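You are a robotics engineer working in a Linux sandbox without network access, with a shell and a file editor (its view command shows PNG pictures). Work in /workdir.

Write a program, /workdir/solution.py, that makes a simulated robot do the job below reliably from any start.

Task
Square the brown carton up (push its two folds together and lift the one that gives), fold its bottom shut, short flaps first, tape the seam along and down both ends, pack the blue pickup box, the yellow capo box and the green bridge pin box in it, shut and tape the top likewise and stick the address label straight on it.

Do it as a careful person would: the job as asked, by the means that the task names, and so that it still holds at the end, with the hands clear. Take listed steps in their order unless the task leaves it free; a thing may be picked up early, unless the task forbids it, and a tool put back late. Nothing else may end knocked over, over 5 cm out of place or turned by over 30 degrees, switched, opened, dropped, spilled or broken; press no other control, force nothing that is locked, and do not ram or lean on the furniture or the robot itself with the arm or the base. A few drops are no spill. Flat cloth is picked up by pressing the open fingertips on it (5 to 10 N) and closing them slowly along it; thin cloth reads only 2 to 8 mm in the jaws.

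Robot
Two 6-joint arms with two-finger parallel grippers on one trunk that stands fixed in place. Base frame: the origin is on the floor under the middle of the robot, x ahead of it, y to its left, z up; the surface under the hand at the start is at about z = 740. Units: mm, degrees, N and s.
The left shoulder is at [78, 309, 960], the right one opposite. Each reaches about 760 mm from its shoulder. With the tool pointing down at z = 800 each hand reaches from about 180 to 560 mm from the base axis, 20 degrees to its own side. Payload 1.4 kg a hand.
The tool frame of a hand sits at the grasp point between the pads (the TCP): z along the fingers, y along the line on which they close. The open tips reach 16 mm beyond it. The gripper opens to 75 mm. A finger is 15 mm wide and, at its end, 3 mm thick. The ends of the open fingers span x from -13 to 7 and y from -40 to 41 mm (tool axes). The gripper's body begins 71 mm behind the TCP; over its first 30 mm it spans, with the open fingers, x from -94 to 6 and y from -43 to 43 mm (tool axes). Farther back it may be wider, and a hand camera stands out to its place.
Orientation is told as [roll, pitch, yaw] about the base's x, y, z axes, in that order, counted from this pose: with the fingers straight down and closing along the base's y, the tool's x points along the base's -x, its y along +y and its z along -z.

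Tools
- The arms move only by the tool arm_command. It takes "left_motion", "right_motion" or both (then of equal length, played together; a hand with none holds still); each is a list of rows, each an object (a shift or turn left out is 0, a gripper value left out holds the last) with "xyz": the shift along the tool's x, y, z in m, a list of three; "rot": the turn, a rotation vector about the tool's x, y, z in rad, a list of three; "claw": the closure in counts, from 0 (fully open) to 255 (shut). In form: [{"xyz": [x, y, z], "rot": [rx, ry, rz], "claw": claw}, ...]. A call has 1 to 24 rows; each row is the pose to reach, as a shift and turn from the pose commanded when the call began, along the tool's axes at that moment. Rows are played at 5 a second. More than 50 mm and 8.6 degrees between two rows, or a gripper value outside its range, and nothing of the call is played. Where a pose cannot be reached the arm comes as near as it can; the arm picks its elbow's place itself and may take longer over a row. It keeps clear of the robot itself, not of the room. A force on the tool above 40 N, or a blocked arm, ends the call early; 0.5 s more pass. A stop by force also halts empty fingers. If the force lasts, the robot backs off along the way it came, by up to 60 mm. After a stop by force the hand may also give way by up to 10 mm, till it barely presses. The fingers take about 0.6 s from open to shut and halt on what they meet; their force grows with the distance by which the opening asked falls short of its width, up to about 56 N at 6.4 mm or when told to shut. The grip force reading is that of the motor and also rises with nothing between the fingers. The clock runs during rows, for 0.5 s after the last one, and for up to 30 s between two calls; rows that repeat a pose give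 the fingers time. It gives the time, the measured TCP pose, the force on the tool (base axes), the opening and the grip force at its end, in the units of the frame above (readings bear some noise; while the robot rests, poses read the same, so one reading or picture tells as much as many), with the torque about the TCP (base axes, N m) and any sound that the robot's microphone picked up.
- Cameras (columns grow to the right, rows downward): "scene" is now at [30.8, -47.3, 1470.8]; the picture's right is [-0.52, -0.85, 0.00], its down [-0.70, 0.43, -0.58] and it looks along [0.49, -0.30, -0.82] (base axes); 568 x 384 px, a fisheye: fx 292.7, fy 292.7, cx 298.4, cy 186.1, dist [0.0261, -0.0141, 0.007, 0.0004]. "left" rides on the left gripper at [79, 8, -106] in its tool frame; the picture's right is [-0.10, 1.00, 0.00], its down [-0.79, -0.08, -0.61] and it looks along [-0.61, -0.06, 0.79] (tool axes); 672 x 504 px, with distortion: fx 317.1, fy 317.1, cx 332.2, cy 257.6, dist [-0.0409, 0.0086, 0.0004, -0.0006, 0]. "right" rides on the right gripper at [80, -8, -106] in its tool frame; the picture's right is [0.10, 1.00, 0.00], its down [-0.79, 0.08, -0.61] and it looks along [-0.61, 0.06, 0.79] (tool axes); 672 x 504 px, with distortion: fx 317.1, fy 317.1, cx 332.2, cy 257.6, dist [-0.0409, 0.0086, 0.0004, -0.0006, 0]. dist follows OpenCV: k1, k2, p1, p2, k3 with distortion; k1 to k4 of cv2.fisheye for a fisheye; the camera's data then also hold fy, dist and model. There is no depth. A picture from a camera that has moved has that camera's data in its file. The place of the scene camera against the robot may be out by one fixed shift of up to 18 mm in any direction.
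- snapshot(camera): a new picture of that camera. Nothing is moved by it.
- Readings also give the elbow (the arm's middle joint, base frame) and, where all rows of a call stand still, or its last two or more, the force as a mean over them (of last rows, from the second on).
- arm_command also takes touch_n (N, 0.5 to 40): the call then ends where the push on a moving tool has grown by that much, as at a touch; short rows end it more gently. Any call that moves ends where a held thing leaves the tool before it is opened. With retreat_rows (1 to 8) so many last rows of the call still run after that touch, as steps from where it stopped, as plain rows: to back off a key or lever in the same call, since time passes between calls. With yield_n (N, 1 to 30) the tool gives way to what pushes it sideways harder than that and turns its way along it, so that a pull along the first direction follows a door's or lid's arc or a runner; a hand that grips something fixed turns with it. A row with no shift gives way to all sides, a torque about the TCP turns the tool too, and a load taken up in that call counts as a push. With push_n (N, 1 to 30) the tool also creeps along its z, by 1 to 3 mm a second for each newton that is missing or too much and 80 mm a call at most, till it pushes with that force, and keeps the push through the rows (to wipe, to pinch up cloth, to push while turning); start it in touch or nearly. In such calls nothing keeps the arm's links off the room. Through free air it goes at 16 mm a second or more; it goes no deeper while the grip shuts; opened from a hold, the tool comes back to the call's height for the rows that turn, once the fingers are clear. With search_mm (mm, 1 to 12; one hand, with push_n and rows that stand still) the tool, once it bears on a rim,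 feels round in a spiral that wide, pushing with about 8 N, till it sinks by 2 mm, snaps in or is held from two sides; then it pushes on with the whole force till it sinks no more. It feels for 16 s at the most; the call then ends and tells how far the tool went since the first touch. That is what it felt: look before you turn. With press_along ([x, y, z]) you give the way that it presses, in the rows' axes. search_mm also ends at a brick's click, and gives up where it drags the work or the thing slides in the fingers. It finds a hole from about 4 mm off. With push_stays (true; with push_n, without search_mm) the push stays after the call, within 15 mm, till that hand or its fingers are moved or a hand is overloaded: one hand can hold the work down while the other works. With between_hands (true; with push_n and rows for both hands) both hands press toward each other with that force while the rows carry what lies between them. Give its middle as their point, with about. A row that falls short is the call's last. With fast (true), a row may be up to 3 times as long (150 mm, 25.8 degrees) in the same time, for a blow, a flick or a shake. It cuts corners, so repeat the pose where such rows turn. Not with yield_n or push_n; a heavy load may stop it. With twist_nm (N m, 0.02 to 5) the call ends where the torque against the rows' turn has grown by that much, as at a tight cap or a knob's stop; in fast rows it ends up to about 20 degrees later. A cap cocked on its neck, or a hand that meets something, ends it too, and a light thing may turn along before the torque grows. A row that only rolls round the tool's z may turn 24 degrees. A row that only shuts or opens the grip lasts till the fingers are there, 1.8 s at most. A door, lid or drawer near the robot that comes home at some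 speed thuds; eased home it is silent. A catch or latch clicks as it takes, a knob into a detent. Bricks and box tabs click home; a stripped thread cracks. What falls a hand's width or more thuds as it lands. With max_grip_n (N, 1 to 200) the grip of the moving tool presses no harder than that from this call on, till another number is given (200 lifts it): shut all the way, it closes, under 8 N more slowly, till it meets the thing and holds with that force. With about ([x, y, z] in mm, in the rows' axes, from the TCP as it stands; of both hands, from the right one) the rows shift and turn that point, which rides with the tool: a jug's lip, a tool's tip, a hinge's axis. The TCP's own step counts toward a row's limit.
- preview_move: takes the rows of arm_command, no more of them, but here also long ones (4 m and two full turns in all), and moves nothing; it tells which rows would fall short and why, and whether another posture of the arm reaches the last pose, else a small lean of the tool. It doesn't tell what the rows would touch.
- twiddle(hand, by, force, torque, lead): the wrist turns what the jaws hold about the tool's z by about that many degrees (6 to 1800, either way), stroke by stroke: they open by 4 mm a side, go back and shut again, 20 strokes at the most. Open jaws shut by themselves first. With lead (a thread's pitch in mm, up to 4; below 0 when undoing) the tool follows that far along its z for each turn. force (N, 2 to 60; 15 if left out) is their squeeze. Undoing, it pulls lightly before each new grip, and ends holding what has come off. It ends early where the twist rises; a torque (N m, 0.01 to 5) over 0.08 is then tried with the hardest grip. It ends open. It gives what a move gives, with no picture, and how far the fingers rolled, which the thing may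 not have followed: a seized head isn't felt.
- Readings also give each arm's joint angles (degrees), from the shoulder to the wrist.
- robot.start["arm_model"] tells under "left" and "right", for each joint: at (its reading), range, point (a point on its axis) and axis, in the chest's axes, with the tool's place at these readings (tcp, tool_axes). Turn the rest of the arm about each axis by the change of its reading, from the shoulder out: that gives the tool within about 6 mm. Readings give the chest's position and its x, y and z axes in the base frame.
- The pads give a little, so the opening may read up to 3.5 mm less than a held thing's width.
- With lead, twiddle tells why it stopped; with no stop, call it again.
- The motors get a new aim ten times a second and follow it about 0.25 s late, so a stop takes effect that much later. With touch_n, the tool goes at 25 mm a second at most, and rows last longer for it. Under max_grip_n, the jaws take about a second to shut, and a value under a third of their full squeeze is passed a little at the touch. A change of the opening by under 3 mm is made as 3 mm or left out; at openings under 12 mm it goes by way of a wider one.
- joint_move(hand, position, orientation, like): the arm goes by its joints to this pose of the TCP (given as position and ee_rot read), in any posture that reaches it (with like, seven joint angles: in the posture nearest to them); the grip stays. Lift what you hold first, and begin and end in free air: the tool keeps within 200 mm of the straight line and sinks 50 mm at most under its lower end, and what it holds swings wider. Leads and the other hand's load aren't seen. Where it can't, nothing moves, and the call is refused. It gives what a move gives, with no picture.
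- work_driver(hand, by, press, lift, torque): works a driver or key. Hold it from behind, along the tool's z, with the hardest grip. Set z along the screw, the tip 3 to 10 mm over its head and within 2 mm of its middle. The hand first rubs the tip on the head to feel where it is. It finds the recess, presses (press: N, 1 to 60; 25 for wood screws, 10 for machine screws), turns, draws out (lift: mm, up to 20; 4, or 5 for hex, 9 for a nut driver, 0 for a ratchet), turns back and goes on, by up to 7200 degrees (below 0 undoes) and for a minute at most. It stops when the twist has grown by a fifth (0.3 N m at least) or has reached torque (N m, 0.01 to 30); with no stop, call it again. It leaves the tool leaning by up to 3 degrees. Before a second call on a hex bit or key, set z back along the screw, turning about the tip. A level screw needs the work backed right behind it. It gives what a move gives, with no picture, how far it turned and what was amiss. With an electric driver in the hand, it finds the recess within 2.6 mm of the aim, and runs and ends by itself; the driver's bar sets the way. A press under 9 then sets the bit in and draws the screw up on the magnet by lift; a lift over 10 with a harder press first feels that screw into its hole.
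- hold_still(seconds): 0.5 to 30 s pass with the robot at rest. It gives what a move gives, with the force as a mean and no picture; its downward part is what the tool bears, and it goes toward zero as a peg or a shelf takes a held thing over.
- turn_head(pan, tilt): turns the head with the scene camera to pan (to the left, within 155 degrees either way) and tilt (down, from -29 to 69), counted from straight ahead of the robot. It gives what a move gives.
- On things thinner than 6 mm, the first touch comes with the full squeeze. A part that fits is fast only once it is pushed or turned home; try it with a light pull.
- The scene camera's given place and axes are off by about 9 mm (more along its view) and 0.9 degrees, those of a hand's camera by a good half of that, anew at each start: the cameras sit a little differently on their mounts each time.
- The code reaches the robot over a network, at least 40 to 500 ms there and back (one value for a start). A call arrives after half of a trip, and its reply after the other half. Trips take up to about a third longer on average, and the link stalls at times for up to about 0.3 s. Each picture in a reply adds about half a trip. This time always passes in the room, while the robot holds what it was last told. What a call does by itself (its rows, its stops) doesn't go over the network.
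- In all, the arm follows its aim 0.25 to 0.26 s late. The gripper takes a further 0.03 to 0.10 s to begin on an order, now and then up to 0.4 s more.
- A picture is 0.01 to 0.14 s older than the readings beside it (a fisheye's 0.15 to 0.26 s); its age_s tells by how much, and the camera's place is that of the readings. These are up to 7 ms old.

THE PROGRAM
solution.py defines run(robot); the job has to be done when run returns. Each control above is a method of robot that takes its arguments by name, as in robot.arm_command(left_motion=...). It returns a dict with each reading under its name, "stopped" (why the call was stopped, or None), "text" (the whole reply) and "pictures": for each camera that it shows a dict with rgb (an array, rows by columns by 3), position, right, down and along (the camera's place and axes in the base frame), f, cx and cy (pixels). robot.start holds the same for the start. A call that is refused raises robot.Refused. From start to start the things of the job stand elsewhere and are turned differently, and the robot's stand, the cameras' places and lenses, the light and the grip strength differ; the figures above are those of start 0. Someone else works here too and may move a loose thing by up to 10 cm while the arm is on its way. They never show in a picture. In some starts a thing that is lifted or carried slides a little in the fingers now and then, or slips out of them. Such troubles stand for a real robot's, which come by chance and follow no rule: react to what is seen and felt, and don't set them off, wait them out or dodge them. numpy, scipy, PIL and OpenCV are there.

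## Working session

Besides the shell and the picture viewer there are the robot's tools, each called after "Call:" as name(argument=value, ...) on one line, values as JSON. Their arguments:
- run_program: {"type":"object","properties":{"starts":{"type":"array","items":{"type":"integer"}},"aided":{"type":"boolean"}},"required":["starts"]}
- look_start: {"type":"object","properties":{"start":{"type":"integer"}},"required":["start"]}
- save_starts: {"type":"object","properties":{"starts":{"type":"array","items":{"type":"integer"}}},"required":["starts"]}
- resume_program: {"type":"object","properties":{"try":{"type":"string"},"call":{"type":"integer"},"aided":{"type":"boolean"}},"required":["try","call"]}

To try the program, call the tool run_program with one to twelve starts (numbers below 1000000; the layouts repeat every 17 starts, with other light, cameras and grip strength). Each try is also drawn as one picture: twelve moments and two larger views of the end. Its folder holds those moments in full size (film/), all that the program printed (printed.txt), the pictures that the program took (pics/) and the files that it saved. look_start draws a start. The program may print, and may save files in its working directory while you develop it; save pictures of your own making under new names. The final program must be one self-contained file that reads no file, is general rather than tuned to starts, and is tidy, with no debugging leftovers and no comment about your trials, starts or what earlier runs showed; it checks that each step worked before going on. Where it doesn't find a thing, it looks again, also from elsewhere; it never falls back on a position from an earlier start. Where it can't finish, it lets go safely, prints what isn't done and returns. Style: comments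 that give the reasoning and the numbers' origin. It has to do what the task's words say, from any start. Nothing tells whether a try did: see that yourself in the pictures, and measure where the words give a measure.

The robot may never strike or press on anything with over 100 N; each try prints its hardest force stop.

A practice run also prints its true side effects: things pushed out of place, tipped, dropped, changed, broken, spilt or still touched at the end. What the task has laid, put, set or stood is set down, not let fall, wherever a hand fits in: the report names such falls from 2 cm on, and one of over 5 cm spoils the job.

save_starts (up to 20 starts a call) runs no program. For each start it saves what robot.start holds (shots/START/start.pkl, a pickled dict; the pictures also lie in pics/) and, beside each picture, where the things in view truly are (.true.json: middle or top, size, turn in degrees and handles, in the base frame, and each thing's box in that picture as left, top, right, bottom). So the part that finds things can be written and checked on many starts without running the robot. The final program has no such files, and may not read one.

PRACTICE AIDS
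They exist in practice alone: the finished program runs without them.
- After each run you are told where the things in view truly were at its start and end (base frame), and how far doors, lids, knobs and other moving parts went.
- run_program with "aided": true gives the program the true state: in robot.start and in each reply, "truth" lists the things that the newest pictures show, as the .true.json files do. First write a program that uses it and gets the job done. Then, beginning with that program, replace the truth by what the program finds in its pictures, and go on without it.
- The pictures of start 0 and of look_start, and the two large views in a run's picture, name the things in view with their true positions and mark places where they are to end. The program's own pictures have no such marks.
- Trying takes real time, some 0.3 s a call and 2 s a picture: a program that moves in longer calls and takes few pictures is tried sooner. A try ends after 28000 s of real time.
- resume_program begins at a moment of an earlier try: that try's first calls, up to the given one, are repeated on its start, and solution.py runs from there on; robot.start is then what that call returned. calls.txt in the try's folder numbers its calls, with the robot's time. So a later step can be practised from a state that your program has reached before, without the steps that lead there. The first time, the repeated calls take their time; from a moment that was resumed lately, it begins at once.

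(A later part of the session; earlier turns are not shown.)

```bash
cd /workdir && cat src/c_plan.py src/d_carton.py
```

```text
# ------------------------------------------------------ keeping clear of things

class Block:
    """A box-shaped piece of the room."""

    def __init__(self, centre, R, size):
        self.p, self.R, self.half = np.array(centre, float), R, np.array(size, float) / 2

    def at(self, x=0.0, y=0.0, z=0.0):
        return self.p + self.R @ [x, y, z]


ROOM = [Block([600, 0, TABLE - 200], np.eye(3), [2000, 3000, 400]),     # the table's plane
        Block([20, 0, 875], np.eye(3), [170, 700, 70]),                 # the beam that bears the arms
        Block([0, 0, 1000], np.eye(3), [150, 170, 1000])]               # the trunk and the head's mast


def hand_shape(width):
    """Balls (x, y, z, radius) in the tool frame that stand for the fingers, palm, motor and camera."""
    balls = []
    for side in (1, -1):
        end, root = finger_points(width, side).reshape(2, 4, 3)
        for t in (0, 0.15, 0.33, 0.55, 0.78, 1):
            corners = end + t * (root - end)
            balls += [[*p, 0] for p in corners]
            if t > 0.3:
                balls += [[*(corners[0] + corners[2]) / 2, 0], [*(corners[1] + corners[3]) / 2, 0]]
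    balls += [[x, y, -82, 14] for x in (-82, -44, -6) for y in (-33, 0, 33)]
    balls += [[-44, 0, z, 36] for z in (-115, -140)] + [[25, 0, -112, 16], [52, 0, -116, 16], [84, 0, -116, 24]]
    return np.array(balls, float)


class Shape:
    """An arm with its hand at one opening and what it carries (balls in the tool frame)."""

    def __init__(self, arm, width, load=None):
        self.arm, self.balls = arm, hand_shape(width)
        # The fingertips may touch; farther back, more room is wanted, up to 12 mm.
        self.want = np.clip(0.2 * (TIP - self.balls[:, 2]) - 3, -3, 12)
        if load is not None:
            self.balls, self.want = np.vstack([self.balls, load]), np.r_[self.want, np.zeros(len(load))]
        self.want = np.r_[self.want, [12] * 6]

    def spheres(self, pose):
        joints = self.arm.chain(self.arm.joints_for(pose))[0] + self.arm.shift
        elbow, wrist = joints[2], joints[3]
        limb = [joints[4], wrist] + [wrist + t * (elbow - wrist) for t in (0.25, 0.5, 0.75, 1)]
        return (np.vstack([pose.p + self.balls[:, :3] @ pose.R.T, limb]),
                np.r_[self.balls[:, 3], 40, 42, 36, 36, 42, 48])


class Obstacles:
    """Blocks, and the other arm, to keep clear of."""

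    def __init__(self, blocks, other=None):
        blocks = ROOM + list(blocks)
        self.p, self.R, self.half = (np.array([getattr(b, k) for b in blocks]) for k in ("p", "R", "half"))
        self.other = other and other[0].spheres(other[1])

    def spare(self, shape, pose):
        """Millimetres of room beyond what is wanted, where it is least."""
        points, radii = shape.spheres(pose)
        out = abs((points - self.p[:, None]) @ self.R) - self.half[:, None]
        gap = (np.linalg.norm(np.maximum(out, 0), axis=2) + np.minimum(out.max(2), 0)).min(0)
        if self.other:
            between = np.linalg.norm(points[:, None] - self.other[0], axis=2) - self.other[1]
            gap = np.minimum(gap, between.min(1) - 5)
        return (gap - radii - shape.want).min()


def ease(shape, stations, at_least=-np.inf):
    """How well an arm does at (pose, obstacles) stations: below 0 it can't, and 1 is ample."""
    worst = min(1.0, min(shape.arm.room(pose) for pose, _ in stations) / 12)
    for pose, obstacles in stations:
        if worst <= at_least:
            break
        # Since the fingertips touch, 3 mm to spare is the most that a working pose can have.
        worst = min(worst, obstacles.spare(shape, pose) / 6 + 0.6)
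    return worst


def best_of(options, what):
    """Of (cost, shape, stations, answer) options, the answer whose ease less its cost is greatest."""
    score, best, its_ease = -np.inf, None, -np.inf
    for cost, shape, stations, answer in sorted(options, key=lambda option: option[0]):
        if 1 - cost <= score:
            break
        found = ease(shape, stations, score + cost)
        if found - cost > score:
            score, best, its_ease = found - cost, answer, found
            DEV.best = shape, stations, answer  #dev
    DEV.chose(what, its_ease, score)  #dev
    if its_ease < -0.5:
        raise Trouble(f"no way to {what}")
    return best


def route(shape, obstacles, first, last):
    """Rows for a free way between two poses: the shortest clear one over up to two stops."""
    arm, chance = shape.arm, np.random.default_rng(0)
    a, b = arm.joints_for(first), arm.joints_for(last)
    ends = [min(obstacles.spare(shape, pose), 14) - 1 for pose in (first, last)]

    def stop(end, t, wide):
        """A posture near one end, or on the way, and higher up."""
        pose = arm.pose_at(a + t * (b - a)) if end is None else end
        lift = chance.uniform(0, 1.5) * Z - chance.uniform(0, 1) * pose.R[:, 2] + chance.normal(0, 0.3, 3)
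        q = arm.joints_for(pose.shifted(wide * lift))
        if (q > JOINT_HIGH + 25).all():
            q = arm.joints_for(pose) + chance.normal(0, 12, 6) - [0, 15, 0, 15, 0, 0]
        return np.clip(q + chance.normal(0, wide / 25, 6), JOINT_LOW + 8, JOINT_HIGH - 8)

    ways = [[a, b]]
    for wide in np.repeat([50, 90, 140, 200], 25):
        ways += [[a, stop(None, chance.uniform(0.2, 0.8), wide), b], [a, stop(first, 0, wide), stop(last, 1, wide), b]]
    ways.sort(key=lambda way: np.linalg.norm(np.diff(way, axis=0) * [2, 2, 2, 1, 1, 0.5], axis=1).sum())
    best = (-np.inf, None)
    for way in ways:
        poses = [first] + [Pose(at.p, at.R, last.force, last.moment) for at in map(arm.pose_at, way[1:-1])] + [last]
        rows, worst = [row for p, q in zip(poses, poses[1:]) for row in arm.swing(p, q)], 0.0
        for row in rows[len(rows) // 2:] + rows[:len(rows) // 2]:
            # Near its ends a way can't have more room than they have.
            want = min(14, *(end + 0.15 * np.linalg.norm(row.p - pose.p) for end, pose in zip(ends, (first, last))))
            worst = min(worst, obstacles.spare(shape, row) - want)
            if worst <= best[0]:
                break
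        if worst > best[0]:
            best = (worst, rows)
        if worst == 0:
            break
    DEV.note('route', arm.name, round(best[0], 1), len(best[1]))  #dev
    if best[0] < -22:
        raise Trouble(f"no free way for the {arm.name} arm")
    return best[1]


# ------------------------------------------------------------------ the carton

CARD = 3.5
LONG, WIDE, TALL = 220.0, 150.0, 101.5      # inside; the folds hinge at the inner faces
FLAP = 74.7


class Carton:
    """The carton in its own axes: x along its length to the right, y from its bottom to its top.

    Its origin is the middle of the front wall's inner face, and z points from there into it.
    square is the angle of the folds: 0 when flat, 90 when squared up.
    """
    SIDES = ("front", "right", "back", "left")

    def __init__(self, p, R, square, flaps=None):
        self.p, self.R, self.square = np.array(p, float), R, square
        self.flaps = dict(flaps or {(side, end): 0.0 for side in self.SIDES for end in (-1, 1)})

    def at(self, x=0.0, y=0.0, z=0.0):
        return self.p + self.R @ [x, y, z]

    @property
    def middle(self):
        return self.at(x=WIDE / 2 * cosd(self.square), z=WIDE / 2 * sind(self.square))

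    def moved(self, middle, R):
        return Carton(middle - R @ self.R.T @ (self.middle - self.p), R, self.square, self.flaps)

    def folded(self, square, fixed="front"):
        """The carton with its folds at another angle, and one long wall where it was."""
        shift = self.wall(fixed).p - Carton(self.p, self.R, square).wall(fixed).p
        return Carton(self.p + shift, self.R, square, self.flaps)

    def bent(self, flaps):
        return Carton(self.p, self.R, self.square, {**self.flaps, **flaps})

    @property
    def upper_end(self):
        return 1 if self.R[2, 1] > 0 else -1

    @property
    def near_side(self):
        return "front" if self.R[0, 2] > 0 else "back"

    @property
    def far_side(self):
        return "back" if self.R[0, 2] > 0 else "front"

    def wall(self, side):
        """A wall as a block: x along it, y to the top, z inward."""
        c, s = WIDE * cosd(self.square), WIDE * sind(self.square)
        x, z, angle, length = {"front": (0, 0, 0, LONG), "back": (c, s, 180, LONG),
                               "right": (c / 2 + LONG / 2, s / 2, self.square, WIDE),
                               "left": (c / 2 - LONG / 2, s / 2, self.square + 180, WIDE)}[side]
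        R = self.R @ rot_y(-angle)
        return Block(self.at(x=x, z=z) - CARD / 2 * R[:, 2], R, [length, TALL, CARD])

    def flap(self, side, end, angle=None):
        """A flap (end -1: at the bottom, 1: at the top) as a block in the axes of its wall."""
        wall = self.wall(side)
        R = wall.R @ rot_x(end * (self.flaps[side, end] if angle is None else angle))
        hinge = wall.at(y=end * (TALL / 2 - (0 if side in ("front", "back") else CARD)))    # short ones lie deeper
        return Block(hinge + end * FLAP / 2 * R[:, 1], R, [2 * wall.half[0] - 2 * CARD, FLAP, CARD])

    def blocks(self, without=()):
        return [self.wall(side) for side in self.SIDES] + [self.flap(*key) for key in self.flaps if key not in without]

    @property
    def lowest(self):
        return min(block.p[2] - abs(block.R[2]) @ block.half for block in self.blocks())

    def set_down(self, middle, R):
        """The carton standing on the table with these axes, its middle over the given point."""
        carton = self.moved(middle, R)
        return carton.moved(middle + (TABLE - carton.lowest) * Z, R)

    def way_to(self, goal, steps):
        """The carton as it turns and shifts evenly to the goal, always on the table."""
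        poses = (Pose(self.middle, self.R).toward(Pose(goal.middle, goal.R), t) for t in np.linspace(0, 1, steps + 1))
        return [self.set_down(pose.p, pose.R) for pose in poses]
```

```bash
cd /workdir && cat src/e_job.py
```

```text
# --------------------------------------------------------------------- the job

def stowed(arm):
    """A pose beside the trunk, from which the arm hides nothing of the table."""
    return Pose([90, -560 * arm.side, 950], rpy(0, 0, -120 if arm.side > 0 else 85))


def leaning(toward, by, camera):
    """Tool axes with the fingers leaning from straight down, and the camera on the given side."""
    return axes(sind(by) * unit(toward) - cosd(by) * Z, np.asarray(camera, float))


def touching(spot, inward, R):
    """The pose at which the foremost edge of the shut fingertips meets a face at this spot."""
    return tip_at(spot - (abs(inward @ R[:, :2]) @ [7.5, 3]) * inward, R)


def pinching(arm, flap, end, slant, along, depth, back=0):
    """The pose at which a hand holds a long flap: coming from its own side, slanted to the flap's edge."""
    inward, u = -end * flap.R[:, 1], flap.R[:, 0] * arm.side * np.sign(flap.R[1, 0])
    return Pose(flap.p - (along + 10 * back) * u + (depth - FLAP / 2 - back * (depth + 22)) * inward,
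                axes(cosd(slant) * u + sind(slant) * inward, inward))


class Job:
    def __init__(self, robot):
        self.body = Body(robot)
        self.left, self.right = self.body.arms
        self.carton = None
        self.things = {}        # name: blocks of what else stands on the table
        self.load = {self.left: None, self.right: None}

    def other(self, arm):
        return self.left if arm is self.right else self.right

    def shape(self, arm, width=None):
        return Shape(arm, arm.width if width is None else width, self.load[arm])

    def around(self, carton=None, without=(), other=None):
        """The obstacles: the things, the carton (as it is, or as given) and maybe another arm."""
        blocks = [b for name, some in self.things.items() if name not in without for b in some]
        return Obstacles(blocks + (carton or self.carton).blocks(without), other)

    def travel(self, goals, widths=None, exact=True):
        """Takes arms by free ways to their goals, one after the other."""
        for arm, goal in goals.items():
            other = self.other(arm)
            width = (widths or {}).get(arm, arm.width)
            arm.trim = np.zeros(6)
            rows = route(self.shape(arm, max(width, arm.width)), self.around(other=(self.shape(other), other.goal)),
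                         arm.goal, goal)
            if not self.body.play({arm: rows}, widths):
                raise Trouble(f"the {arm.name} arm met something on its way")
        if exact:
            self.body.settle(*goals)

    # ---------------------------------------------------------------- squaring

    def square_up(self, shift=85.0):
        body, left, right, flat = self.body, self.left, self.right, self.carton
        u = flat.R[:, 0]

        def at(angle):
            """The carton on its way up; it is pushed to the right to make room for the left hand."""
            return Carton(flat.p + u * shift * np.clip((angle - 88) / 4, 0, 1), flat.R, angle)

        def hold(angle, force, y, roll, R):
            # The left fingers lean toward the carton, so that only their lowest edge meets the fold:
            # on the upper layer, a push would hold the carton shut.
            late, raised = np.clip((angle - 88) / 4, 0, 1), np.clip((angle - 65) / 20, 0, 1)
            tip = at(angle).at(-LONG / 2 - 4 - 2 * raised, y, 3 - CARD + 18 * raised)
            return tip_at(tip, R @ rpy(-roll - late * (57 - roll), 0, 0)).pushing(force * u - np.clip((60 - angle) / 3, 0, 7) * Z, tip)

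        def lead(angle, force, y, R):
            # The fold lies against the side of the right fingers, 18 mm up, where they are 10 mm from
            # their middle; from 110 degrees on, their tip bears on the wall.
            depth = np.clip(angle / 5, 4, 18)
            out = CARD + 3 + depth * max(0.385, -cosd(angle) / sind(angle))
            tip = at(angle).at(LONG / 2 + WIDE * cosd(angle) + out, y, WIDE * sind(angle) - depth)
            along = unit(at(angle).at(-LONG / 2, y) - tip) - np.clip((angle - 100) / 50, 0, 1) * Z
            return tip_at(tip, R).pushing(force * unit(along), tip)

        near = {a: self.around(at(a)) for a in (2, 46, 88, 92, 135)}
        options = []
        for y, roll, pitch, yaw in itertools.product((0, -25, 25, -42, 42), (43, 37, 31), (0, 10, 20), (0, 12, -12)):
            way = (y, roll, flat.R @ rot_z(90 + yaw) @ rot_y(-pitch))
            stations = [(hold(2, 0, *way).shifted(-8 * u + 30 * Z), near[2]), (hold(2, 30, *way), near[88]),
                        (hold(92, 6, *way), near[92])]
            options.append((abs(y) / 300 + pitch / 100 + abs(yaw) / 100 + (43 - roll) / 40,
                            self.shape(left, 0), stations, way))
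        by_left = best_of(options, "hold the left fold")
        options = []
        for pitch, yaw in itertools.product((0, 15, 28, -12), (0, 15, -15)):
            way = (by_left[0], flat.R @ rot_z(90 + yaw) @ rpy(0, -pitch, 0))
            stations = [(lead(a, f, *way), near[a]) for a, f in ((2, 30), (46, 10), (88, 5), (92, 5), (135, 8))]
            options.append((abs(pitch) / 100 + abs(yaw) / 100, self.shape(right, 0), stations, way))
        by_right = best_of(options, "lead the right fold")

        def push(*steps, speed=40):
            body.play({left: [hold(a, f * (0.7 if a > 40 else 1), *by_left) for a, f in steps],
                       right: [lead(a, f, *by_right) for a, f in steps]})

        def ramp(a, b, n):
            return np.linspace(a, b, n + 1)[1:]

        foot, fold = hold(2, 0, *by_left).pushing(7 * Z), lead(2, 0, *by_right)
        foot = Pose(foot.p, foot.R)
        self.travel({left: foot.shifted(-9 * u + 30 * Z), right: fold.shifted(10 * u + 30 * Z)}, {left: 0, right: 0}, False)
        body.move({left: foot.shifted(-8 * u + 3 * Z), right: fold.shifted(10 * u + 2 * Z)}, speed=30)
        body.settle(left, right, within=2)
        body.move({left: foot.shifted(-2 * Z).pushing(2 * u), right: lead(2, 2, *by_right)}, speed=15)
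        def span():
            return np.linalg.norm(np.subtract(*(arm.pose.p + TIP * arm.pose.R[:, 2] for arm in body.arms)))

        push(*ramp((2, 2), (2, 10), 4), *ramp((2, 10), (11, 13), 5), (11, 13), (11, 13))
        flat_span = span()
        for force in (28, 33, 36):
            push(*ramp((11, 13), (13, force), 7), (13, force), (13, force), *ramp((13, force), (24, 18), 4),
                 *ramp((24, 18), (36, 13), 5), (36, 13))
            DEV.note(force, round(span() - flat_span, 1)); self.check('f')  #dev
            if span() < flat_span - 11:     # open to 36 degrees, the folds are 17 mm nearer
                break
            push(*ramp((36, 13), (11, 13), 9))
        else:
            raise Trouble("the carton does not open")
        push(*ramp((36, 13), (54, 6), 6), *ramp((54, 6), (88, 3), 12), *ramp((88, 3), (92, 3), 9))
        self.check('90')  #dev
        push(*ramp((92, 3), (120, 4), 10))
        self.check('120')  #dev
        push(*ramp((120, 4), (137, 6), 7))
        self.check('137')  #dev
        push(*ramp((137, 6), (137, 10), 4))
        self.check('137+')  #dev
        push(*ramp((137, 10), (132, 3), 4), *ramp((132, 3), (92, 0), 10))
        body.move({left: left.goal.shifted(-25 * u + 15 * Z), right: right.goal.shifted(40 * u + 10 * Z)}, speed=60)
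        self.check('released')  #dev
        self.carton = at(92).folded(85)

    # ---------------------------------------------------------------- turning

    def slide(self, goal):
        """Moves the lying carton over the table between the fingertips, low down, where they don't skew it."""
        body, first = self.body, self.carton
        way, sense = first.way_to(goal, 12), np.sign(turn_of(goal.R @ first.R.T)[2])
        near = [(carton, self.around(carton)) for carton in way[::4]]

        def press(arm, carton, gap, lean, aside, follow):
            wall = carton.wall(arm.name)
            spot = wall.at(x=np.sign(wall.R[2, 0]) * (32 - WIDE / 2), z=-CARD / 2) + 32 * sense * arm.side * np.cross(Z, carton.R[:, 0])
            u = rot_z(aside) @ (follow * carton.R[:, 0] + (1 - follow) * way[6].R[:, 0])
            return touching(spot, wall.R[:, 2], leaning(-arm.side * u, lean, np.cross(u, Z))).shifted(-gap * wall.R[:, 2])

        hows = {}
        for arm in body.arms:
            shape = self.shape(arm, 0)
            hows[arm] = best_of([(abs(how[0] - 32) / 60 + abs(how[1]) / 100 + (1 - how[2]) / 10, shape,
                                  [(press(arm, carton, 0, *how), around) for carton, around in near] +
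                                  [(press(arm, carton, 15, *how), around) for carton, around in (near[0], near[-1])], how)
                                 for how in itertools.product((26, 32, 40, 50), (0, 15, -15, 30, -30), (1, 0.5, 0))], "slide the carton")
        self.travel({arm: press(arm, first, 15, *how) for arm, how in hows.items()}, dict.fromkeys(hows, 0))
        body.move({arm: press(arm, first, -5, *how) for arm, how in hows.items()}, speed=30)
        self.check('held')  #dev
        body.play({arm: [press(arm, carton, -5, *how).pushing(1.5 * carton.wall(arm.name).R[:, 2]) for carton in way + way[-1:]]
                   for arm, how in hows.items()})
        body.move({arm: press(arm, goal, 15, *how) for arm, how in hows.items()}, speed=40)
        self.check('slid'); say('   plan', goal)  #dev
        self.carton = goal

    def stand_up(self, goal, ahead=25):
        """Takes the lying carton by the upper flap of its near end, and rolls it onto the goal.

        The flap's crease would not bear the carton, so its far edge stays on the table all the way.
        """
        body, arm, end, first = self.body, self.left, goal.upper_end, self.carton
        key = ("back" if first.R[2, 2] > 0 else "front", end)
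        way = first.way_to(goal, 24)
        bends = np.interp(range(25), (0, 16, 24), (ahead, ahead, 0))
        near = [(carton, bend, self.around(carton, without=[key])) for carton, bend in zip(way[::4], bends[::4])]

        def grasp(carton, bend, back, slant, along, depth):
            flap, u = carton.flap(*key, -bend), carton.R[:, 0]
            inward = -end * flap.R[:, 1]
            return Pose(flap.p + along * u + (depth - FLAP / 2 - back * (depth + 22)) * inward - back * 10 * u,
                        axes(cosd(slant) * u + sind(slant) * inward, inward))

        def entry(back, *how):
            return Pose(grasp(first, 0, back, *how).p, grasp(first, ahead, back, *how).R)

        shape = self.shape(arm, 30)
        how = best_of([(abs(how[1] + 20) / 150 + (18 - how[2]) / 30 + abs(how[0] - 30) / 60, shape,
                        [(entry(1, *how), near[0][2]), (entry(0, *how), near[0][2]), (grasp(goal, 0, 1, *how), near[-1][2])] +
                        [(grasp(carton, bend, 0, *how), around) for carton, bend, around in near], how)
                       for how in itertools.product((22, 30, 40, 50), (0, -20, -40), (18, 12))], "hold a flap")
        self.travel({arm: entry(1, *how)}, {arm: 40})
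        body.move({arm: entry(0, *how)}, speed=50)
        self.check('in')  #dev
        body.move({arm: grasp(first, ahead, 0, *how)}, speed=30, widths={arm: 0})
        body.grip({arm: 0})
        self.check('gripped')  #dev
        DEV.note('width', arm.width)  #dev
        for k in range(1, 25, 4):
            body.play({arm: [grasp(carton, bend, 0, *how).pushing(Z) for carton, bend in zip(way[k:k + 4], bends[k:])]})
            self.check('turn'); say('   plan', way[k + 3]); DEV.note('       ', arm.pose.p - arm.goal.p, turn_of(arm.pose.R @ arm.goal.R.T))  #dev
        body.move({arm: grasp(goal, 0, 0, *how)})
        body.grip({arm: 24})
        body.move({arm: grasp(goal, 0, 1, *how)}, speed=60)
        self.check('let go')  #dev
        self.carton = goal

    # ---------------------------------------------------------------- folding

    def hold_flap(self, arm, side):
        """Takes an upright long flap in the jaws. Returns the pose at which the hand is off it again."""
        end, shape = self.carton.upper_end, self.shape(arm, 30)
        flap, around = self.carton.flap(side, end), self.around(without=[(side, end)])
        how = best_of([(abs(how[0] - 45) / 60 + (60 - how[1]) / 100, shape,
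                        [(pinching(arm, flap, end, *how, back), around) for back in (0, 1)], how)
                       for how in itertools.product((30, 38, 45, 55, 65), (60, 45, 30), (18,))], "hold a flap")
        self.travel({arm: pinching(arm, flap, end, *how, 1)}, {arm: 34})
        self.body.move({arm: pinching(arm, flap, end, *how)}, speed=60)
        self.body.grip({arm: 0})
        return pinching(arm, flap, end, *how, 1)

    def fold_short(self, arm):
        """Folds the short flap on this arm's side, while the other hand holds the near long flap."""
        body, carton, other = self.body, self.carton, self.other(arm)
        end, inward, holding, held = carton.upper_end, -arm.side * carton.R[:, 0], other.goal, carton.near_side
        near = -carton.wall(held).R[:, 2]

        def bent(angle):
            return carton.folded(np.interp(angle, (0, 25), (carton.square, 89)), held).bent({(arm.name, end): angle})

        def on_flap(angle, force, lean, pitch, spin):
            flap, late = bent(angle).flap(arm.name, end), np.interp(angle, (55, 100), (0, 1))
            lean *= np.interp(angle, (100, 140), (1, 0.4))
            R = axes(np.tan(np.radians([lean, pitch])) @ [inward, -near] - Z, near) @ rot_z(-late * spin * arm.side)
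            beside = max(11 + np.tan(np.radians(pitch)) * (FLAP + 4 - 62 * cosd(angle)),
                         np.interp(angle + 12 * arm.side, (45, 100, 120, 150), (0, 90, 90, 65)))
            spot = flap.at(x=np.sign(flap.R[:, 0] @ near) * (WIDE / 2 - beside), y=end * (62 - FLAP / 2), z=-CARD / 2)
            return touching(spot, flap.R[:, 2], R).pushing(force * flap.R[:, 2], spot)

        shape = self.shape(arm, 0)
        around = {a: self.around(bent(max(a, 0)), other=(self.shape(other), holding)) for a in (-18, 15, 45, 70, 90, 115, 145)}
        how = best_of([(abs(how[0] - 15) / 60 + how[1] / 30 + abs(how[2] - 90) / 200, shape,
                        [(on_flap(a, 5 * (a > 0), *how), room) for a, room in around.items()], how)
                       for how in itertools.product((5, 15, 25, 35), (0, 6, 12, 18, 24, 30), (90, 70, 110))], "fold a short flap")

        def push(poses):
            body.play({arm: poses, other: [holding.pushing(-pose.force * [1, 1, 0], pose.p) for pose in poses]})

        def note(what):  #dev
            self.check(what); f = self.seen.flap(arm.name, end); tip = arm.pose.p + 16 * arm.pose.R[:, 2]  #dev
            DEV.note('      ', *[(a.pose.p - a.goal.p) for a in body.arms], 'F', arm.force_at(tip) @ f.R, 'tip', (tip - f.p) @ f.R)  #dev
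        self.travel({arm: on_flap(-18, 0, *how)}, {arm: 0})
        push([on_flap(a, np.interp(a, (0, 35), (1, 5.5)), *how) for a in np.arange(-14, 47, 5)])
        note('46')  #dev
        push([on_flap(a, 5, *how) for a in np.arange(50, 99, 4)])
        note('98')  #dev
        push([on_flap(102, 5, *how).pushing(n * carton.R[:, 0] * np.sign(near @ np.cross(Z, carton.R[:, 0]))) for n in (1, 2, 2, 0, -2, -2, 0, 2, 2, 1)])
        note('wiggled')  #dev
        push([on_flap(a, 5, *how) for a in (*range(105, 150, 5), 148, 148)])
        note('148')  #dev
        push([on_flap(a, np.interp(a, (80, 145), (0, 4)), *how) for a in range(140, 60, -10)])
        body.move({arm: arm.goal.shifted(30 * Z)})
        self.check('released')  #dev
        self.carton = bent(85)

    def fold_long(self):
        """Folds both long flaps at once, one with each hand, so that the pushes cancel."""
        body, carton = self.body, self.carton
        end, u = carton.upper_end, carton.R[:, 0]
        sides = {self.right: carton.near_side, self.left: carton.far_side}

        def on_flap(arm, angle, force, lean, heading, roll):
            flap = carton.flap(sides[arm], end, angle)
            R = leaning(-arm.side * rot_z(heading) @ u, lean, np.cross(u, Z)) @ rot_z(roll)
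            spot = flap.at(y=end * (58 - FLAP / 2), z=-CARD / 2) + arm.side * np.interp(angle, (30, 80), (0, 12)) * u
            return touching(spot, flap.R[:, 2], R).pushing(force * flap.R[:, 2], spot)

        def bent(angle):
            return carton.bent({(side, end): angle for side in sides.values()})

        angles, chosen = (-18, 15, 50, 90), {}
        for arm in sides:
            other, shape = self.other(arm), self.shape(arm, 0)
            near = [self.around(bent(max(a, 0)), other=(self.shape(other, 0), on_flap(other, a, 0, *chosen[other]))
                                if chosen else None) for a in angles]
            chosen[arm] = best_of([(abs(how[0] - 40) / 60 + abs(how[1]) / 100, shape,
                                    [(on_flap(arm, a, 8 * (a > 0), *how), around) for a, around in zip(angles, near)], how)
                                   for how in itertools.product((30, 40, 50), (0, 20, -20, 40, -40), range(-180, 180, 30))], "fold the long flaps")

        def push(*steps):
            body.play({arm: [on_flap(arm, a, f, *how) for a, f in steps] for arm, how in chosen.items()})

        self.travel({arm: on_flap(arm, -18, 0, *how) for arm, how in chosen.items()}, dict.fromkeys(chosen, 0))
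        for a0, a1 in ((-14, 15), (15, 35), (35, 60), (60, 90), (90, 92)):
            push(*[(a, np.interp(a, (0, 35), (1, 8))) for a in np.linspace(a0, a1, 6)])
            self.check(f'long {a1}'); DEV.note('      ', *[(a.pose.p - a.goal.p, a.force_at(a.pose.p + 16 * a.pose.R[:, 2])) for a in body.arms])  #dev
        push(*[(a, np.interp(a, (50, 90), (0, 7))) for a in range(84, 30, -8)])
        body.move({arm: arm.goal.shifted(20 * Z) for arm in sides})
        self.check('released')  #dev
        self.carton = bent(52)

    def check(self, what):  #dev
        self.seen = true_carton(self, getattr(self, 'seen', self.carton)); say(what, self.seen)  #dev
```

```bash
cd /workdir && cat src/b_view.py && cat dev/devlib.py dev/b.py dev/dry.py dev/off.py dev/lg.sh dev/short.sh dev/mont.py dev/crop.py
```

```text
# ----------------------------------------------------------------- cameras

def finger_points(width, side):
    """Corners of one finger in the tool frame: a wedge from its thin end to its root."""
    return np.array([[x, side * (width / 2 + y), z]
                     for z, xs, ys in ((TIP, (-8, 7), (0, 3)), (-62, (-80, 7), (0, 33)))
                     for x in xs for y in ys])


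PALM = np.array(list(itertools.product((-94, 10), (-48, 48), (-95, -62))), float)


class View:
    """A picture with the true place of its camera."""

    def __init__(self, picture, body, camera):
        self.rgb, self.name, self.body = picture["rgb"], camera, body
        self.K = np.array([[picture["f"], 0, picture["cx"]], [0, picture["fy"], picture["cy"]], [0, 0, 1]])
        self.dist, self.fisheye = np.array(picture["dist"], float), picture["model"] == "fisheye"
        u, _, v = np.linalg.svd(np.column_stack([picture["right"], picture["down"], picture["along"]]))
        self.given = Pose(picture["position"], u @ v)
        self.arm = {"left": body.left, "right": body.right}.get(camera)
        if self.arm:
            self.q, self.width = self.arm.q, self.arm.width
            if self.arm.camera is None:
                tool = self.arm.chain(self.q)[2]
                self.arm.camera = (tool.R.T @ (self.given.p - tool.p), tool.R.T @ self.given.R)
        self.place()

    def place(self, play=np.zeros(6)):
        """Works out the camera's pose from the calibration; play is this picture's own error."""
        if self.arm:
            carrier, (p, R) = self.arm.pose_at(self.q + play), self.arm.camera
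        else:
            carrier, (p, R) = Pose(self.given.p + 3 * play[:3], self.given.R @ turn(play[3:] / 4)), self.body.head
        self.p, self.R = carrier.p + carrier.R @ p, carrier.R @ R

    def rays(self, pixels):
        """Unit directions of pixels, in the camera's axes."""
        undistort = cv2.fisheye.undistortPoints if self.fisheye else cv2.undistortPoints
        flat = undistort(np.array(pixels, float).reshape(-1, 1, 2), self.K, self.dist)[:, 0]
        rays = np.column_stack([flat, np.ones(len(flat))])
        return rays / np.linalg.norm(rays, axis=1, keepdims=True)

    def lens(self, v):
        """Pixels of points given in the camera's axes."""
        k = self.dist
        if self.fisheye:
            r = np.hypot(v[..., 0], v[..., 1]) + 1e-9
            a = np.arctan2(r, v[..., 2])
            s = a * (1 + k[0] * a ** 2 + k[1] * a ** 4 + k[2] * a ** 6 + k[3] * a ** 8) / r
            x, y = v[..., 0] * s, v[..., 1] * s
        else:
            depth = np.maximum(v[..., 2], 0.3 * np.linalg.norm(v, axis=-1))
            a, b = v[..., 0] / depth, v[..., 1] / depth
            r = a * a + b * b
            s = 1 + k[0] * r + k[1] * r ** 2 + k[4] * r ** 3
            x = a * s + 2 * k[2] * a * b + k[3] * (r + 2 * a * a)
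            y = b * s + k[2] * (r + 2 * b * b) + 2 * k[3] * a * b
        return np.stack([self.K[0, 0] * x + self.K[0, 2], self.K[1, 1] * y + self.K[1, 2]], -1)

    def pixels(self, points):
        return self.lens((points - self.p) @ self.R)

    def clear(self):
        """Mask of the pixels that the camera's own hand leaves free."""
        mask = np.full(self.rgb.shape[:2], 255, np.uint8)
        if self.arm:
            p, R = self.arm.camera
            for part in (PALM, finger_points(self.width, 1), finger_points(self.width, -1)):
                hull = cv2.convexHull(self.lens((part - p) @ R).astype(np.int32))
                cv2.fillConvexPoly(mask, hull, 0)
            mask = cv2.erode(mask, np.ones((21, 21), np.uint8))
        return mask


# ------------------------------------------------------------- calibration
# The hands are up to 6 degrees and 2 cm from where they are read. Nearly all of that is fixed for
# a start: a zero error in each joint, a shift of each arm, and the seats of the cameras. These are
# the values that make the same spots of the room agree in pictures from many postures.

def common_spots(views):
    """Spots seen in three or more pictures: each sighting's picture, spot and ray."""
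    sift, found = cv2.SIFT_create(2500, contrastThreshold=0.015, enable_precise_upscale=True), []
    for view in views:
        keys, marks = sift.detectAndCompute(cv2.cvtColor(view.rgb, cv2.COLOR_RGB2GRAY), view.clear())
        pixels = np.round([key.pt for key in keys], 2)
        found.append((pixels, view.rays(pixels), np.sqrt(marks / marks.sum(1, keepdims=True))))
    parent = {}

    def root(a):
        while parent.setdefault(a, a) != a:
            a = parent[a]
        return a

    for i, j in itertools.combinations(range(len(views)), 2):
        (pix_a, ray_a, mark_a), (pix_b, ray_b, mark_b) = found[i], found[j]
        if not (views[i].arm or views[j].arm):
            continue
        alike = mark_a @ mark_b.T
        a, b = np.arange(len(alike)), alike.argmax(1)
        best, mutual = alike[a, b], alike.argmax(0)[b] == a
        alike[a, b] = 0
        normal = np.cross(ray_a @ views[i].R.T, views[j].p - views[i].p)
        miss = abs((normal * (ray_b[b] @ views[j].R.T)).sum(1)) / np.linalg.norm(normal, axis=1)
        # Lowe's ratio of 0.8, and rays that meet within what the uncalibrated arms allow.
        keep = mutual & (1 - best < 0.64 * (1 - alike.max(1))) & (miss < 0.25)
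        a, b = a[keep], b[keep]
        if len(a) < 15:
            continue
        agree = cv2.findEssentialMat(ray_a[a, :2] / ray_a[a, 2:], ray_b[b, :2] / ray_b[b, 2:], np.eye(3),
                                     cv2.RANSAC, 0.995, 1.2 / 317, maxIters=300)[1]
        if agree is not None and agree.sum() >= 15:
            for m, n in zip(a[agree[:, 0] > 0], b[agree[:, 0] > 0]):
                parent[root((i, *pix_a[m]))] = root((j, *pix_b[n]))
    groups = {}
    for sighting in parent:
        groups.setdefault(root(sighting), []).append(sighting)
    groups = [g for g in groups.values() if len({s[0] for s in g}) == len(g) >= 3]
    if len(groups) < 100:
        raise Trouble("the cameras see too little to calibrate the arms")
    picture = np.array([s[0] for g in groups for s in g])
    spot = np.array([k for k, g in enumerate(groups) for _ in g])
    rays = np.array([views[s[0]].rays(s[1:])[0] for g in groups for s in g])
    return picture, spot, rays


def calibrate(body, views):
    """Bundle adjustment of the arms' and cameras' errors. Returns the spots and their miss in pixels."""
    picture, spot, rays = common_spots(views)
    n, m = len(views), spot.max() + 1
    seats = [arm.camera for arm in body.arms]
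    # Expected sizes: joint zeros, arm shift, camera seat (mm, degrees); scene camera; play per picture.
    spread = np.r_[[.4, .4, .4, 3, 3, 3, 10, 10, 10, 3, 3, 3, .35, .35, .35] * 2,
                   [9, 9, 9, .6, .6, .6], [.1, .1, .1, .2, .2, .2] * n]

    def cameras(x):
        for arm, (p, R), e in zip(body.arms, seats, x[:30].reshape(2, 15)):
            arm.offset, arm.shift, arm.camera = e[:6], e[6:9], (p + e[9:12], R @ turn(e[12:]))
        body.head = (x[30:33], turn(x[33:36]))
        for view, play in zip(views, x[36:].reshape(n, 6)):
            view.place(play)
        return np.array([view.p for view in views]), np.array([view.R for view in views])

    def total(index, size, values):
        out = np.zeros((size,) + values.shape[1:])
        np.add.at(out, index, values)
        return out

    x = np.zeros(len(spread))
    P, R = cameras(x)
    across = np.stack([np.cross(rays, Y), np.cross(rays, np.cross(rays, Y))], 1)
    across *= 317 / np.linalg.norm(across, axis=2, keepdims=True)       # a miss then counts in pixels
    way = np.einsum("nij,nj->ni", R[picture], rays)
    guess = P[picture] + way * np.clip((TABLE + 40 - P[picture, 2]) / np.minimum(way[:, 2], -.1), 100, 900)[:, None]
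    off_ray = 1.01 * np.eye(3) - way[:, :, None] * way[:, None]
    spots = np.linalg.solve(total(spot, m, off_ray), total(spot, m, off_ray @ guess[..., None]))[..., 0]
    for scale in (30, 20, 10, 5, 3, 2, 1, 1, .7, .7, .7, .7):           # ever less is forgiven
        chain = np.zeros((n, 6, len(x)))
        for k in range(42):     # the pictures' own errors don't interact, so six trials serve them all
            step = np.zeros(len(x))
            step[k if k < 36 else slice(k, None, 6)] = 1e-2
            P2, R2 = cameras(x + step)
            rate = np.hstack([P2 - P, np.radians(turn_of(R2 @ R.transpose(0, 2, 1)))]) / 1e-2
            chain[np.arange(n), :, k if k < 36 else k + 6 * np.arange(n)] = rate
        chain = chain.reshape(6 * n, -1)
        v = spots[spot] - P[picture]
        far = np.linalg.norm(v, axis=1)[:, None, None]
        world = across @ R[picture].transpose(0, 2, 1)
        miss = world @ v[..., None] / far
        by_spot = (world - miss * v[:, None] / far) / far
        by_camera = np.concatenate([-by_spot, by_spot @ cross_matrix(v)], 2)
        weight = 2 / (scale ** 2 + (miss ** 2).sum(1, keepdims=True))
        spot_t, camera_t = (weight * by_spot).transpose(0, 2, 1), (weight * by_camera).transpose(0, 2, 1)
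        inverse = np.linalg.inv(total(spot, m, spot_t @ by_spot) + 1e-5 * np.eye(3))
        pull = total(spot, m, spot_t @ miss)
        link = np.zeros((n, 6, m, 3))
        link[picture, :, spot] = camera_t @ by_spot
        linked = np.einsum("cpi,pij->cpj", link.reshape(6 * n, m, 3), inverse).reshape(6 * n, -1)
        link = link.reshape(6 * n, -1)
        normal = -linked @ link.T           # the spots are eliminated (Schur complement)
        for i, block in enumerate(total(picture, n, camera_t @ by_camera)):
            normal[6 * i:6 * i + 6, 6 * i:6 * i + 6] += block
        slope = total(picture, n, camera_t @ miss).ravel() - linked @ pull.ravel()
        step = -np.linalg.solve(chain.T @ normal @ chain + np.diag(spread ** -2), chain.T @ slope + x / spread ** 2)
        x = x + step
        spots = spots - (inverse @ (pull + (link.T @ chain @ step).reshape(m, 3, 1)))[..., 0]
        P, R = cameras(x)
    DEV.note('calib', x[:36].round(2).tolist(), 'play', x[36:].reshape(n, 6).std(0).round(2), m, np.bincount(picture))  #dev
    return spots, np.median(np.linalg.norm(miss, axis=1))


def aimed(eye, target, roll, arm):
    """The pose at which a hand camera at the eye has the target just clear of the fingertips."""
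    R = axes(np.subtract(target, eye), -Z) @ rot_z(roll) @ rot_y(20)
    return Pose(eye - R @ [80, -8 * arm.side, -106], R)


# Eye, target and roll of the pictures for the calibration: all at least 20 cm above the table, toward
# the printed things on it, with the wrists turned every way.
SURVEY = {
    "left": [((230, 330, 1090), (560, 200, 740), 45), ((200, 200, 1000), (600, 60, 760), -10),
             ((250, 250, 1130), (560, 0, 760), -60), ((300, 200, 1060), (520, -150, 760), -20),
             ((300, 100, 1080), (440, 100, 740), -35), ((230, 30, 1080), (560, 20, 740), 25),
             ((260, 100, 1110), (540, -120, 760), 40), ((200, 30, 1020), (620, -120, 780), 75),
             ((220, 120, 980), (640, -100, 800), 10)],
    "right": [((230, -480, 1080), (560, -400, 740), -45), ((200, -330, 1000), (600, -220, 780), 10),
              ((240, -380, 1100), (560, -180, 760), 55), ((300, -280, 1060), (520, 60, 760), 20),
              ((290, -100, 1080), (460, 60, 740), 35), ((220, -80, 1060), (560, -140, 760), -25),
              ((260, -180, 1110), (540, 20, 760), -40), ((200, -100, 1020), (620, -60, 780), -75),
              ((220, -200, 980), (640, -80, 800), -10)]}


import os, time, warnings
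warnings.simplefilter('ignore')
np.set_printoptions(precision=1, suppress=True, linewidth=200)
class Dev:
    """development hooks: logging, state saving for resume"""
    def __init__(s):
        s.f = open('log.txt', 'w', buffering=1) if os.path.exists('.link') else None
        s.n = 0; s.truth = {}; s.states = {}; s.pics = []; s.keep = False; s.t0 = time.time(); s.quiet = False
    def note(s, *a): print(*a, file=s.f)
    def hook(s, robot):
        dev = s
        class Proxy:
            start = robot.start; Refused = robot.Refused
            def __getattr__(p, name):
                def g(**kw):
                    dev.n += 1; r = getattr(robot, name)(**kw); dev.eat(r); return r
                return g
        s.eat(robot.start); return Proxy()
    def eat(s, r):
        for t in r.get('truth', []): s.truth[t['name']] = dict(t, n=s.n)
    def moved(s, b, paths):
        r = b.reply
        if r['stopped']: s.note(s.n, 'STOP', r['stopped'], [l for l in r['text'].split('\n') if ':' not in l[:30] or 'short' in l][:3])
        extra = [l for l in r['text'].split('\n') if any(w in l for w in ('sound', 'heard', 'short', 'clear of'))]
        if extra: s.note(s.n, 'TEXT', extra)
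        if not s.quiet:
            for a in paths: s.note(s.n, a.name[0], 'goal', a.goal.p, 'err', a.pose.p - a.goal.p, turn_of(a.pose.R @ a.goal.R.T), 'F', a.goal.force, r[a.name + '_contact_force'], 'w', a.width)
        s.save(b)
    def save(s, b):
        s.states[s.n] = pickle.dumps(dict(head=b.head, truth=s.truth, extra=getattr(s, 'extra', None), arms=[{k: (('P', v.__dict__) if isinstance(v, Pose) else v) for k, v in a.__dict__.items()} for a in b.arms]))
        pickle.dump(s.states, open('states.pkl', 'wb'))
    def restore(s, b):
        if RESUME is None: return False
        import base64
        s.n = RESUME[0]; d = pickle.loads(base64.b64decode(RESUME[1])); b.head = d['head']; s.truth = {**d['truth'], **s.truth}; s.extra = d['extra']
        for a, v in zip(b.arms, d['arms']):
            for k, x in v.items(): setattr(a, k, Pose(**x[1]) if isinstance(x, tuple) and isinstance(x[0], str) else x)
        return True
    def looked(s, b, cam, r):
        c = r['pictures'][cam]; k = 1 if cam == 'scene' else -1
        cv2.imwrite(f'v{s.n:03d}{cam[0]}.jpg', c['rgb'][::k, ::k, ::-1], [1, 93])
        d = dict(c); d['rgb'] = cv2.imencode('.png', c['rgb'])[1]
        pickle.dump(dict(n=s.n, cam=cam, pic=d, reply={k: v for k, v in b.reply.items() if k not in ('pictures', 'truth', 'text')}, truth=r.get('truth'),
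                         cal=([(a.offset, a.shift, a.camera) for a in b.arms], b.head)), open(f'p{s.n:03d}.pkl', 'wb'))
    def chose(s, what, e, score):
        shape, st, ans = s.best; txt = ''
        if e < 0.5:
            k = int(np.argmin([ease(shape, [x]) for x in st])); txt = f'station {k}/{len(st)} ' + why(st[k][1], shape, st[k][0])
        s.note('choose', what, round(e, 2), round(score, 2), [x for x in ans if np.ndim(x) == 0] if isinstance(ans, tuple) else '', txt)
    def state(s, what=''):
        o = []
        for n, t in s.truth.items():
            if t['n'] < s.n - 2: continue
            if n == 'brown carton': o.insert(0, f"C{t['centre']} y{t['yaw']} t{t['tilt']}")
            elif n.startswith('brown carton') and 'now' in t: o.append(''.join(w[0] for w in n.split()[2:]).upper() + f"={t['now']:.0f}")
        s.note('   ', s.n, what, ' '.join(o[:1] + sorted(o[1:])))
def why(obs,shape,pose):
    points, radii = shape.spheres(pose)
    out = abs((points - obs.p[:, None]) @ obs.R) - obs.half[:, None]
    gap = (np.linalg.norm(np.maximum(out, 0), axis=2) + np.minimum(out.max(2), 0))-radii-shape.want
    b,k=np.unravel_index(gap.argmin(),gap.shape)
    return f"room {shape.arm.room(pose):.0f} q {shape.arm.joints_for(pose).round()} gap {gap.min():.1f} block {b} {obs.p[b]} ball {shape.balls[k] if k<len(shape.balls) else k-len(shape.balls)}"
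RESUME = None
DEV = Dev()
CAL11 = dict(left=([-0.15, 0.24, 0.18, 1.57, -0.64, -1.6], [3.6, -3.4, 0]), right=([0.29, -0.44, 0.44, 2.22, 1.09, -1.27], [8.06, -1.5, 0]))
def true_things(job):
    T = DEV.truth
    for n in ('blue pickup box', 'yellow capo box', 'green bridge pin box', 'label feeder', 'red tape gun'):
        if n in T: job.things[n] = [Block(T[n]['centre'], rot_z(T[n]['yaw']), T[n]['size'])]
    if 'red tape gun' in T:
        g = job.things['red tape gun'][0]
        job.things['red tape gun'] = [Block(g.at(-90, -18), g.R, [126, 30, 40]), Block(g.at(30, 15), g.R, [88, 88, 58]), Block(g.at(100, -35), g.R @ rot_z(-25), [115, 40, 58])]
def dev_job(robot):
    job = Job(DEV.hook(robot)); b = job.body
    if not DEV.restore(b):
        for a in b.arms: a.offset, a.shift = map(np.array, CAL11[a.name])
        b.start_afresh()
        b.take(b.robot.turn_head(pan=-15, tilt=55))
        b.play({a: a.swing(a.goal, stowed(a)) for a in b.arms}); b.look('scene')
        DEV.truth.update({'red tape gun': dict(centre=[420, -524, 769], size=[307, 125, 58], yaw=2, n=0), 'label feeder': dict(centre=[610, 99, 777], size=[120, 118, 75], yaw=-85, n=0)})
    true_things(job); job.things['leaflet'] = [Block([675, -206, 873], rot_z(-86) @ rot_x(-20), [380, 10, 280])]
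    return job
def true_carton(job, like):
    """the carton as the truth has it (hinge pivots give the axes)"""
    job.body.look('scene'); T = DEV.truth; c = T['brown carton']
    fresh = {k[13:]: t for k, t in T.items() if k.startswith('brown carton ') and t['n'] >= DEV.n - 1}
    a = next((t['now'] if k != 'back wall' else 180 - t['now'] for k, t in fresh.items() if k.endswith('wall')), like.square)
    flaps = {**like.flaps, **{(k.split()[0], 1 if 'top' in k else -1): t['now'] for k, t in fresh.items() if k.endswith('flap')}}
    def model(x): return Carton(x[:3], turn(x[3:]) @ like.R, a, flaps)
    def res(x):
        m = model(x); r = [m.wall('front').p - c['centre']] if c['n'] >= DEV.n - 1 else []
        for k, t in fresh.items():
            if k.endswith('wall'): r.append(m.wall(k.split()[0]).p - t['centre'])
            elif k.endswith('flap'): r.append(m.flap(k.split()[0], 1 if 'top' in k else -1).p - t['centre'])
        return np.r_[np.ravel(r), x[3:] * 1e-3]
    s = least_squares(res, np.r_[like.p, 0, 0, 0]); m = model(s.x); m.miss = abs(s.fun).max(); return m
def say(what, m):
    m.miss = getattr(m, "miss", 0)
    DEV.note('   ', DEV.n, what, 'mid', m.middle, 'u', (m.R[:, 0] * 100).round(), 'v', (m.R[:, 1] * 100).round(), 'sq', round(m.square), 'low', round(m.lowest - TABLE, 1),
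             ' '.join(f"{k[0][0].upper()}{'BT'[k[1] > 0]}{v:.0f}" for k, v in m.flaps.items() if abs(v) > 1.5), '' if m.miss < 3 else f'miss {m.miss:.0f}')
# b.py [run call] < experiment : build solution.py from src/*.py + dev hooks + the experiment on stdin
import sys,pickle,glob,base64
lib=''.join(open(f).read() for f in sorted(glob.glob('/workdir/src/*.py')))+open('/workdir/dev/devlib.py').read()
if len(sys.argv)>2:
    h=pickle.load(open(f'/workdir/runs/{sys.argv[1]}/states.pkl','rb')); n=int(sys.argv[2])
    lib=lib.replace('RESUME = None',f'RESUME = ({n}, {base64.b64encode(h[n])!r})')
open('/workdir/solution.py','w').write(lib+sys.stdin.read())
# dry.py run call < experiment : builds solution.py (as b.py) and runs it on an ideal robot; planned carton stands in for the truth
import sys,subprocess,os,glob
exp=sys.stdin.read(); open("/workdir/tmp/last_exp.py","w").write(exp); subprocess.run([sys.executable,'/workdir/dev/b.py']+sys.argv[1:],input=exp,text=True)
os.chdir('/workdir/tmp'); exec(open('/workdir/solution.py').read()); src=open('/workdir/dev/off.py').read(); exec(src[src.index('class Fake'):])
rs=[d for d in recs(sys.argv[1]) if d['truth']]; d=min(rs,key=lambda d:abs(d['n']-int(sys.argv[2])-.6))
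robot=Dry(d['reply']); first=[True]; real=true_carton
robot.snapshot=lambda camera:None; robot.hold_still=lambda seconds:robot.r
def true_carton(job,like):
    if not first: job.carton.miss=0; return job.carton
    first.clear(); DEV.truth.update({t['name']:dict(t,n=DEV.n) for t in d['truth']}); return real(job,like)
Body.look=lambda *a:None; DEV.save=lambda b:None; Body.settle=lambda *a,**k:None
def note(*a):
    if a[0] in('choose','route','dry'): print(*a)
DEV.note=note; Dev.moved=lambda s,b,paths:(min(a.room(p) for a,ps in paths.items() for p in ps)<5) and print('  room',[(a.name,round(min(a.room(p) for p in ps))) for a,ps in paths.items()])
try: run(robot); print('dry ok', robot.rows/5,'s')
except Trouble as e: print('TROUBLE',e)
# offline helper: from off import *  (library + loaders of saved pictures)
import glob,sys
exec(''.join(open(f).read() for f in sorted(glob.glob('/workdir/src/*.py')))+open('/workdir/dev/devlib.py').read())
class Fake:
    def __init__(s,reply): s.start=reply
def recs(run): return [pickle.load(open(f,'rb')) for f in sorted(glob.glob(f'/workdir/runs/{run}/p[0-9]*.pkl'))]
def view_of(d,b=None,cal=False):
    b=b or Body(Fake(d['reply'])); b.take(d['reply'])
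    if cal:
        for a,c in zip(b.arms,d['cal'][0]): a.offset,a.shift,a.camera=c
        b.head=d['cal'][1]
    p=dict(d['pic']); p['rgb']=cv2.imdecode(p['rgb'],1); return View(p,b,d['cam'])
class Dry:
    """a robot that goes exactly where it is told"""
    class Refused(Exception): pass
    def __init__(s,reply):
        s.start=s.r=dict(reply,stopped=None,text='',pictures={}); s.rows=0
        s.pose={h:Pose(reply[h+'_position'],rpy(*reply[h+'_ee_rot'])) for h in('left','right')}
    def arm_command(s,**k):
        s.r=dict(s.r)
        for h in s.pose:
            if h+'_motion' in k:
                m=k[h+'_motion'][-1]; P=s.pose[h]; P=s.pose[h]=Pose(P.p+P.R@m['xyz']*1000,P.R@turn(np.degrees(m['rot']))); n=len(k[h+'_motion'])
                s.r[h+'_position']=P.p; s.r[h+'_ee_rot']=Rotation.from_matrix(P.R@np.diag([-1.,1,-1])).as_euler('xyz',degrees=True)
                if 'claw' in m: s.r[h+'_grip_width']=75*(1-m['claw']/255)
        s.rows+=n; return s.r
def dry_job(run='030_start11'):
    DEV.truth=pickle.load(open(f'/workdir/runs/{run}/truth.pkl','rb')); DEV.quiet=True; DEV.save=lambda b:None
    job=Job(Dry(recs(run)[0]['reply'])); true_things(job); c=DEV.truth['brown carton']
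    job.carton=Carton([*c['centre'][:2],743.5],rot_z(c['yaw']),2); job.check=lambda w:None; job.body.settle=lambda *a,**k:None
    job.things['leaflet']=[Block(job.carton.at(0,290,130),job.carton.R@rot_x(-20),[380,10,280])]
    return job
#!/bin/bash
# lg.sh [n] [width] [dir]
D=${3:-$(/workdir/dev/short.sh)}; sed 's/[A-Z][BT]F=-\?[01] //g; s/[A-Z][BT]F=-\?[01]$//; s/goal \[[^]]*\] //; s/  */ /g; s/\[ /[/g; s/\. / /g; s/ \]/]/g' $D/log.txt | tail -n ${1:-40} | cut -c1-${2:-130}; tail -5 $D/printed.txt
#!/bin/bash
# newest run folder
ls -dt /workdir/runs/*/ | head -1
import sys,cv2,numpy as np,os
# mont.py out cols scale files... (suffix :r rotates by 180)
out,cols,sc=sys.argv[1],int(sys.argv[2]),float(sys.argv[3]); ims=[]
for f in sys.argv[4:]:
    rot=f.endswith(':r'); f=f[:-2] if rot else f
    im=cv2.imread(f)
    if rot: im=im[::-1,::-1].copy()
    im=cv2.resize(im,None,fx=sc,fy=sc,interpolation=cv2.INTER_CUBIC if sc>1 else cv2.INTER_AREA)
    cv2.putText(im,os.path.basename(f)[:-4],(4,16),0,.5,(0,255,255),1); ims.append(im)
H=max(i.shape[0] for i in ims); W=max(i.shape[1] for i in ims)
ims=[cv2.copyMakeBorder(i,0,H-i.shape[0],0,W-i.shape[1],0) for i in ims]
while len(ims)%cols: ims.append(np.zeros_like(ims[0]))
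cv2.imwrite(out,np.vstack([np.hstack(ims[i:i+cols]) for i in range(0,len(ims),cols)]))
import sys,cv2,numpy as np
# crop.py out scale file[:r],x0,y0,x1,y1 ...   (coordinates after the optional 180 deg turn)
out,sc=sys.argv[1],float(sys.argv[2]); ims=[]
for a in sys.argv[3:]:
    f,*b=a.split(','); x0,y0,x1,y1=map(int,b)
    im=cv2.imread(f[:-2] if f.endswith(':r') else f)
    if f.endswith(':r'): im=im[::-1,::-1]
    im=cv2.resize(im[y0:y1,x0:x1],None,fx=sc,fy=sc,interpolation=cv2.INTER_CUBIC)
    im=(255*(im/255.)**0.7).astype(np.uint8); ims.append(im)
H=max(i.shape[0] for i in ims)
cv2.imwrite(out,np.hstack([cv2.copyMakeBorder(i,0,H-i.shape[0],0,4,0) for i in ims]))
```

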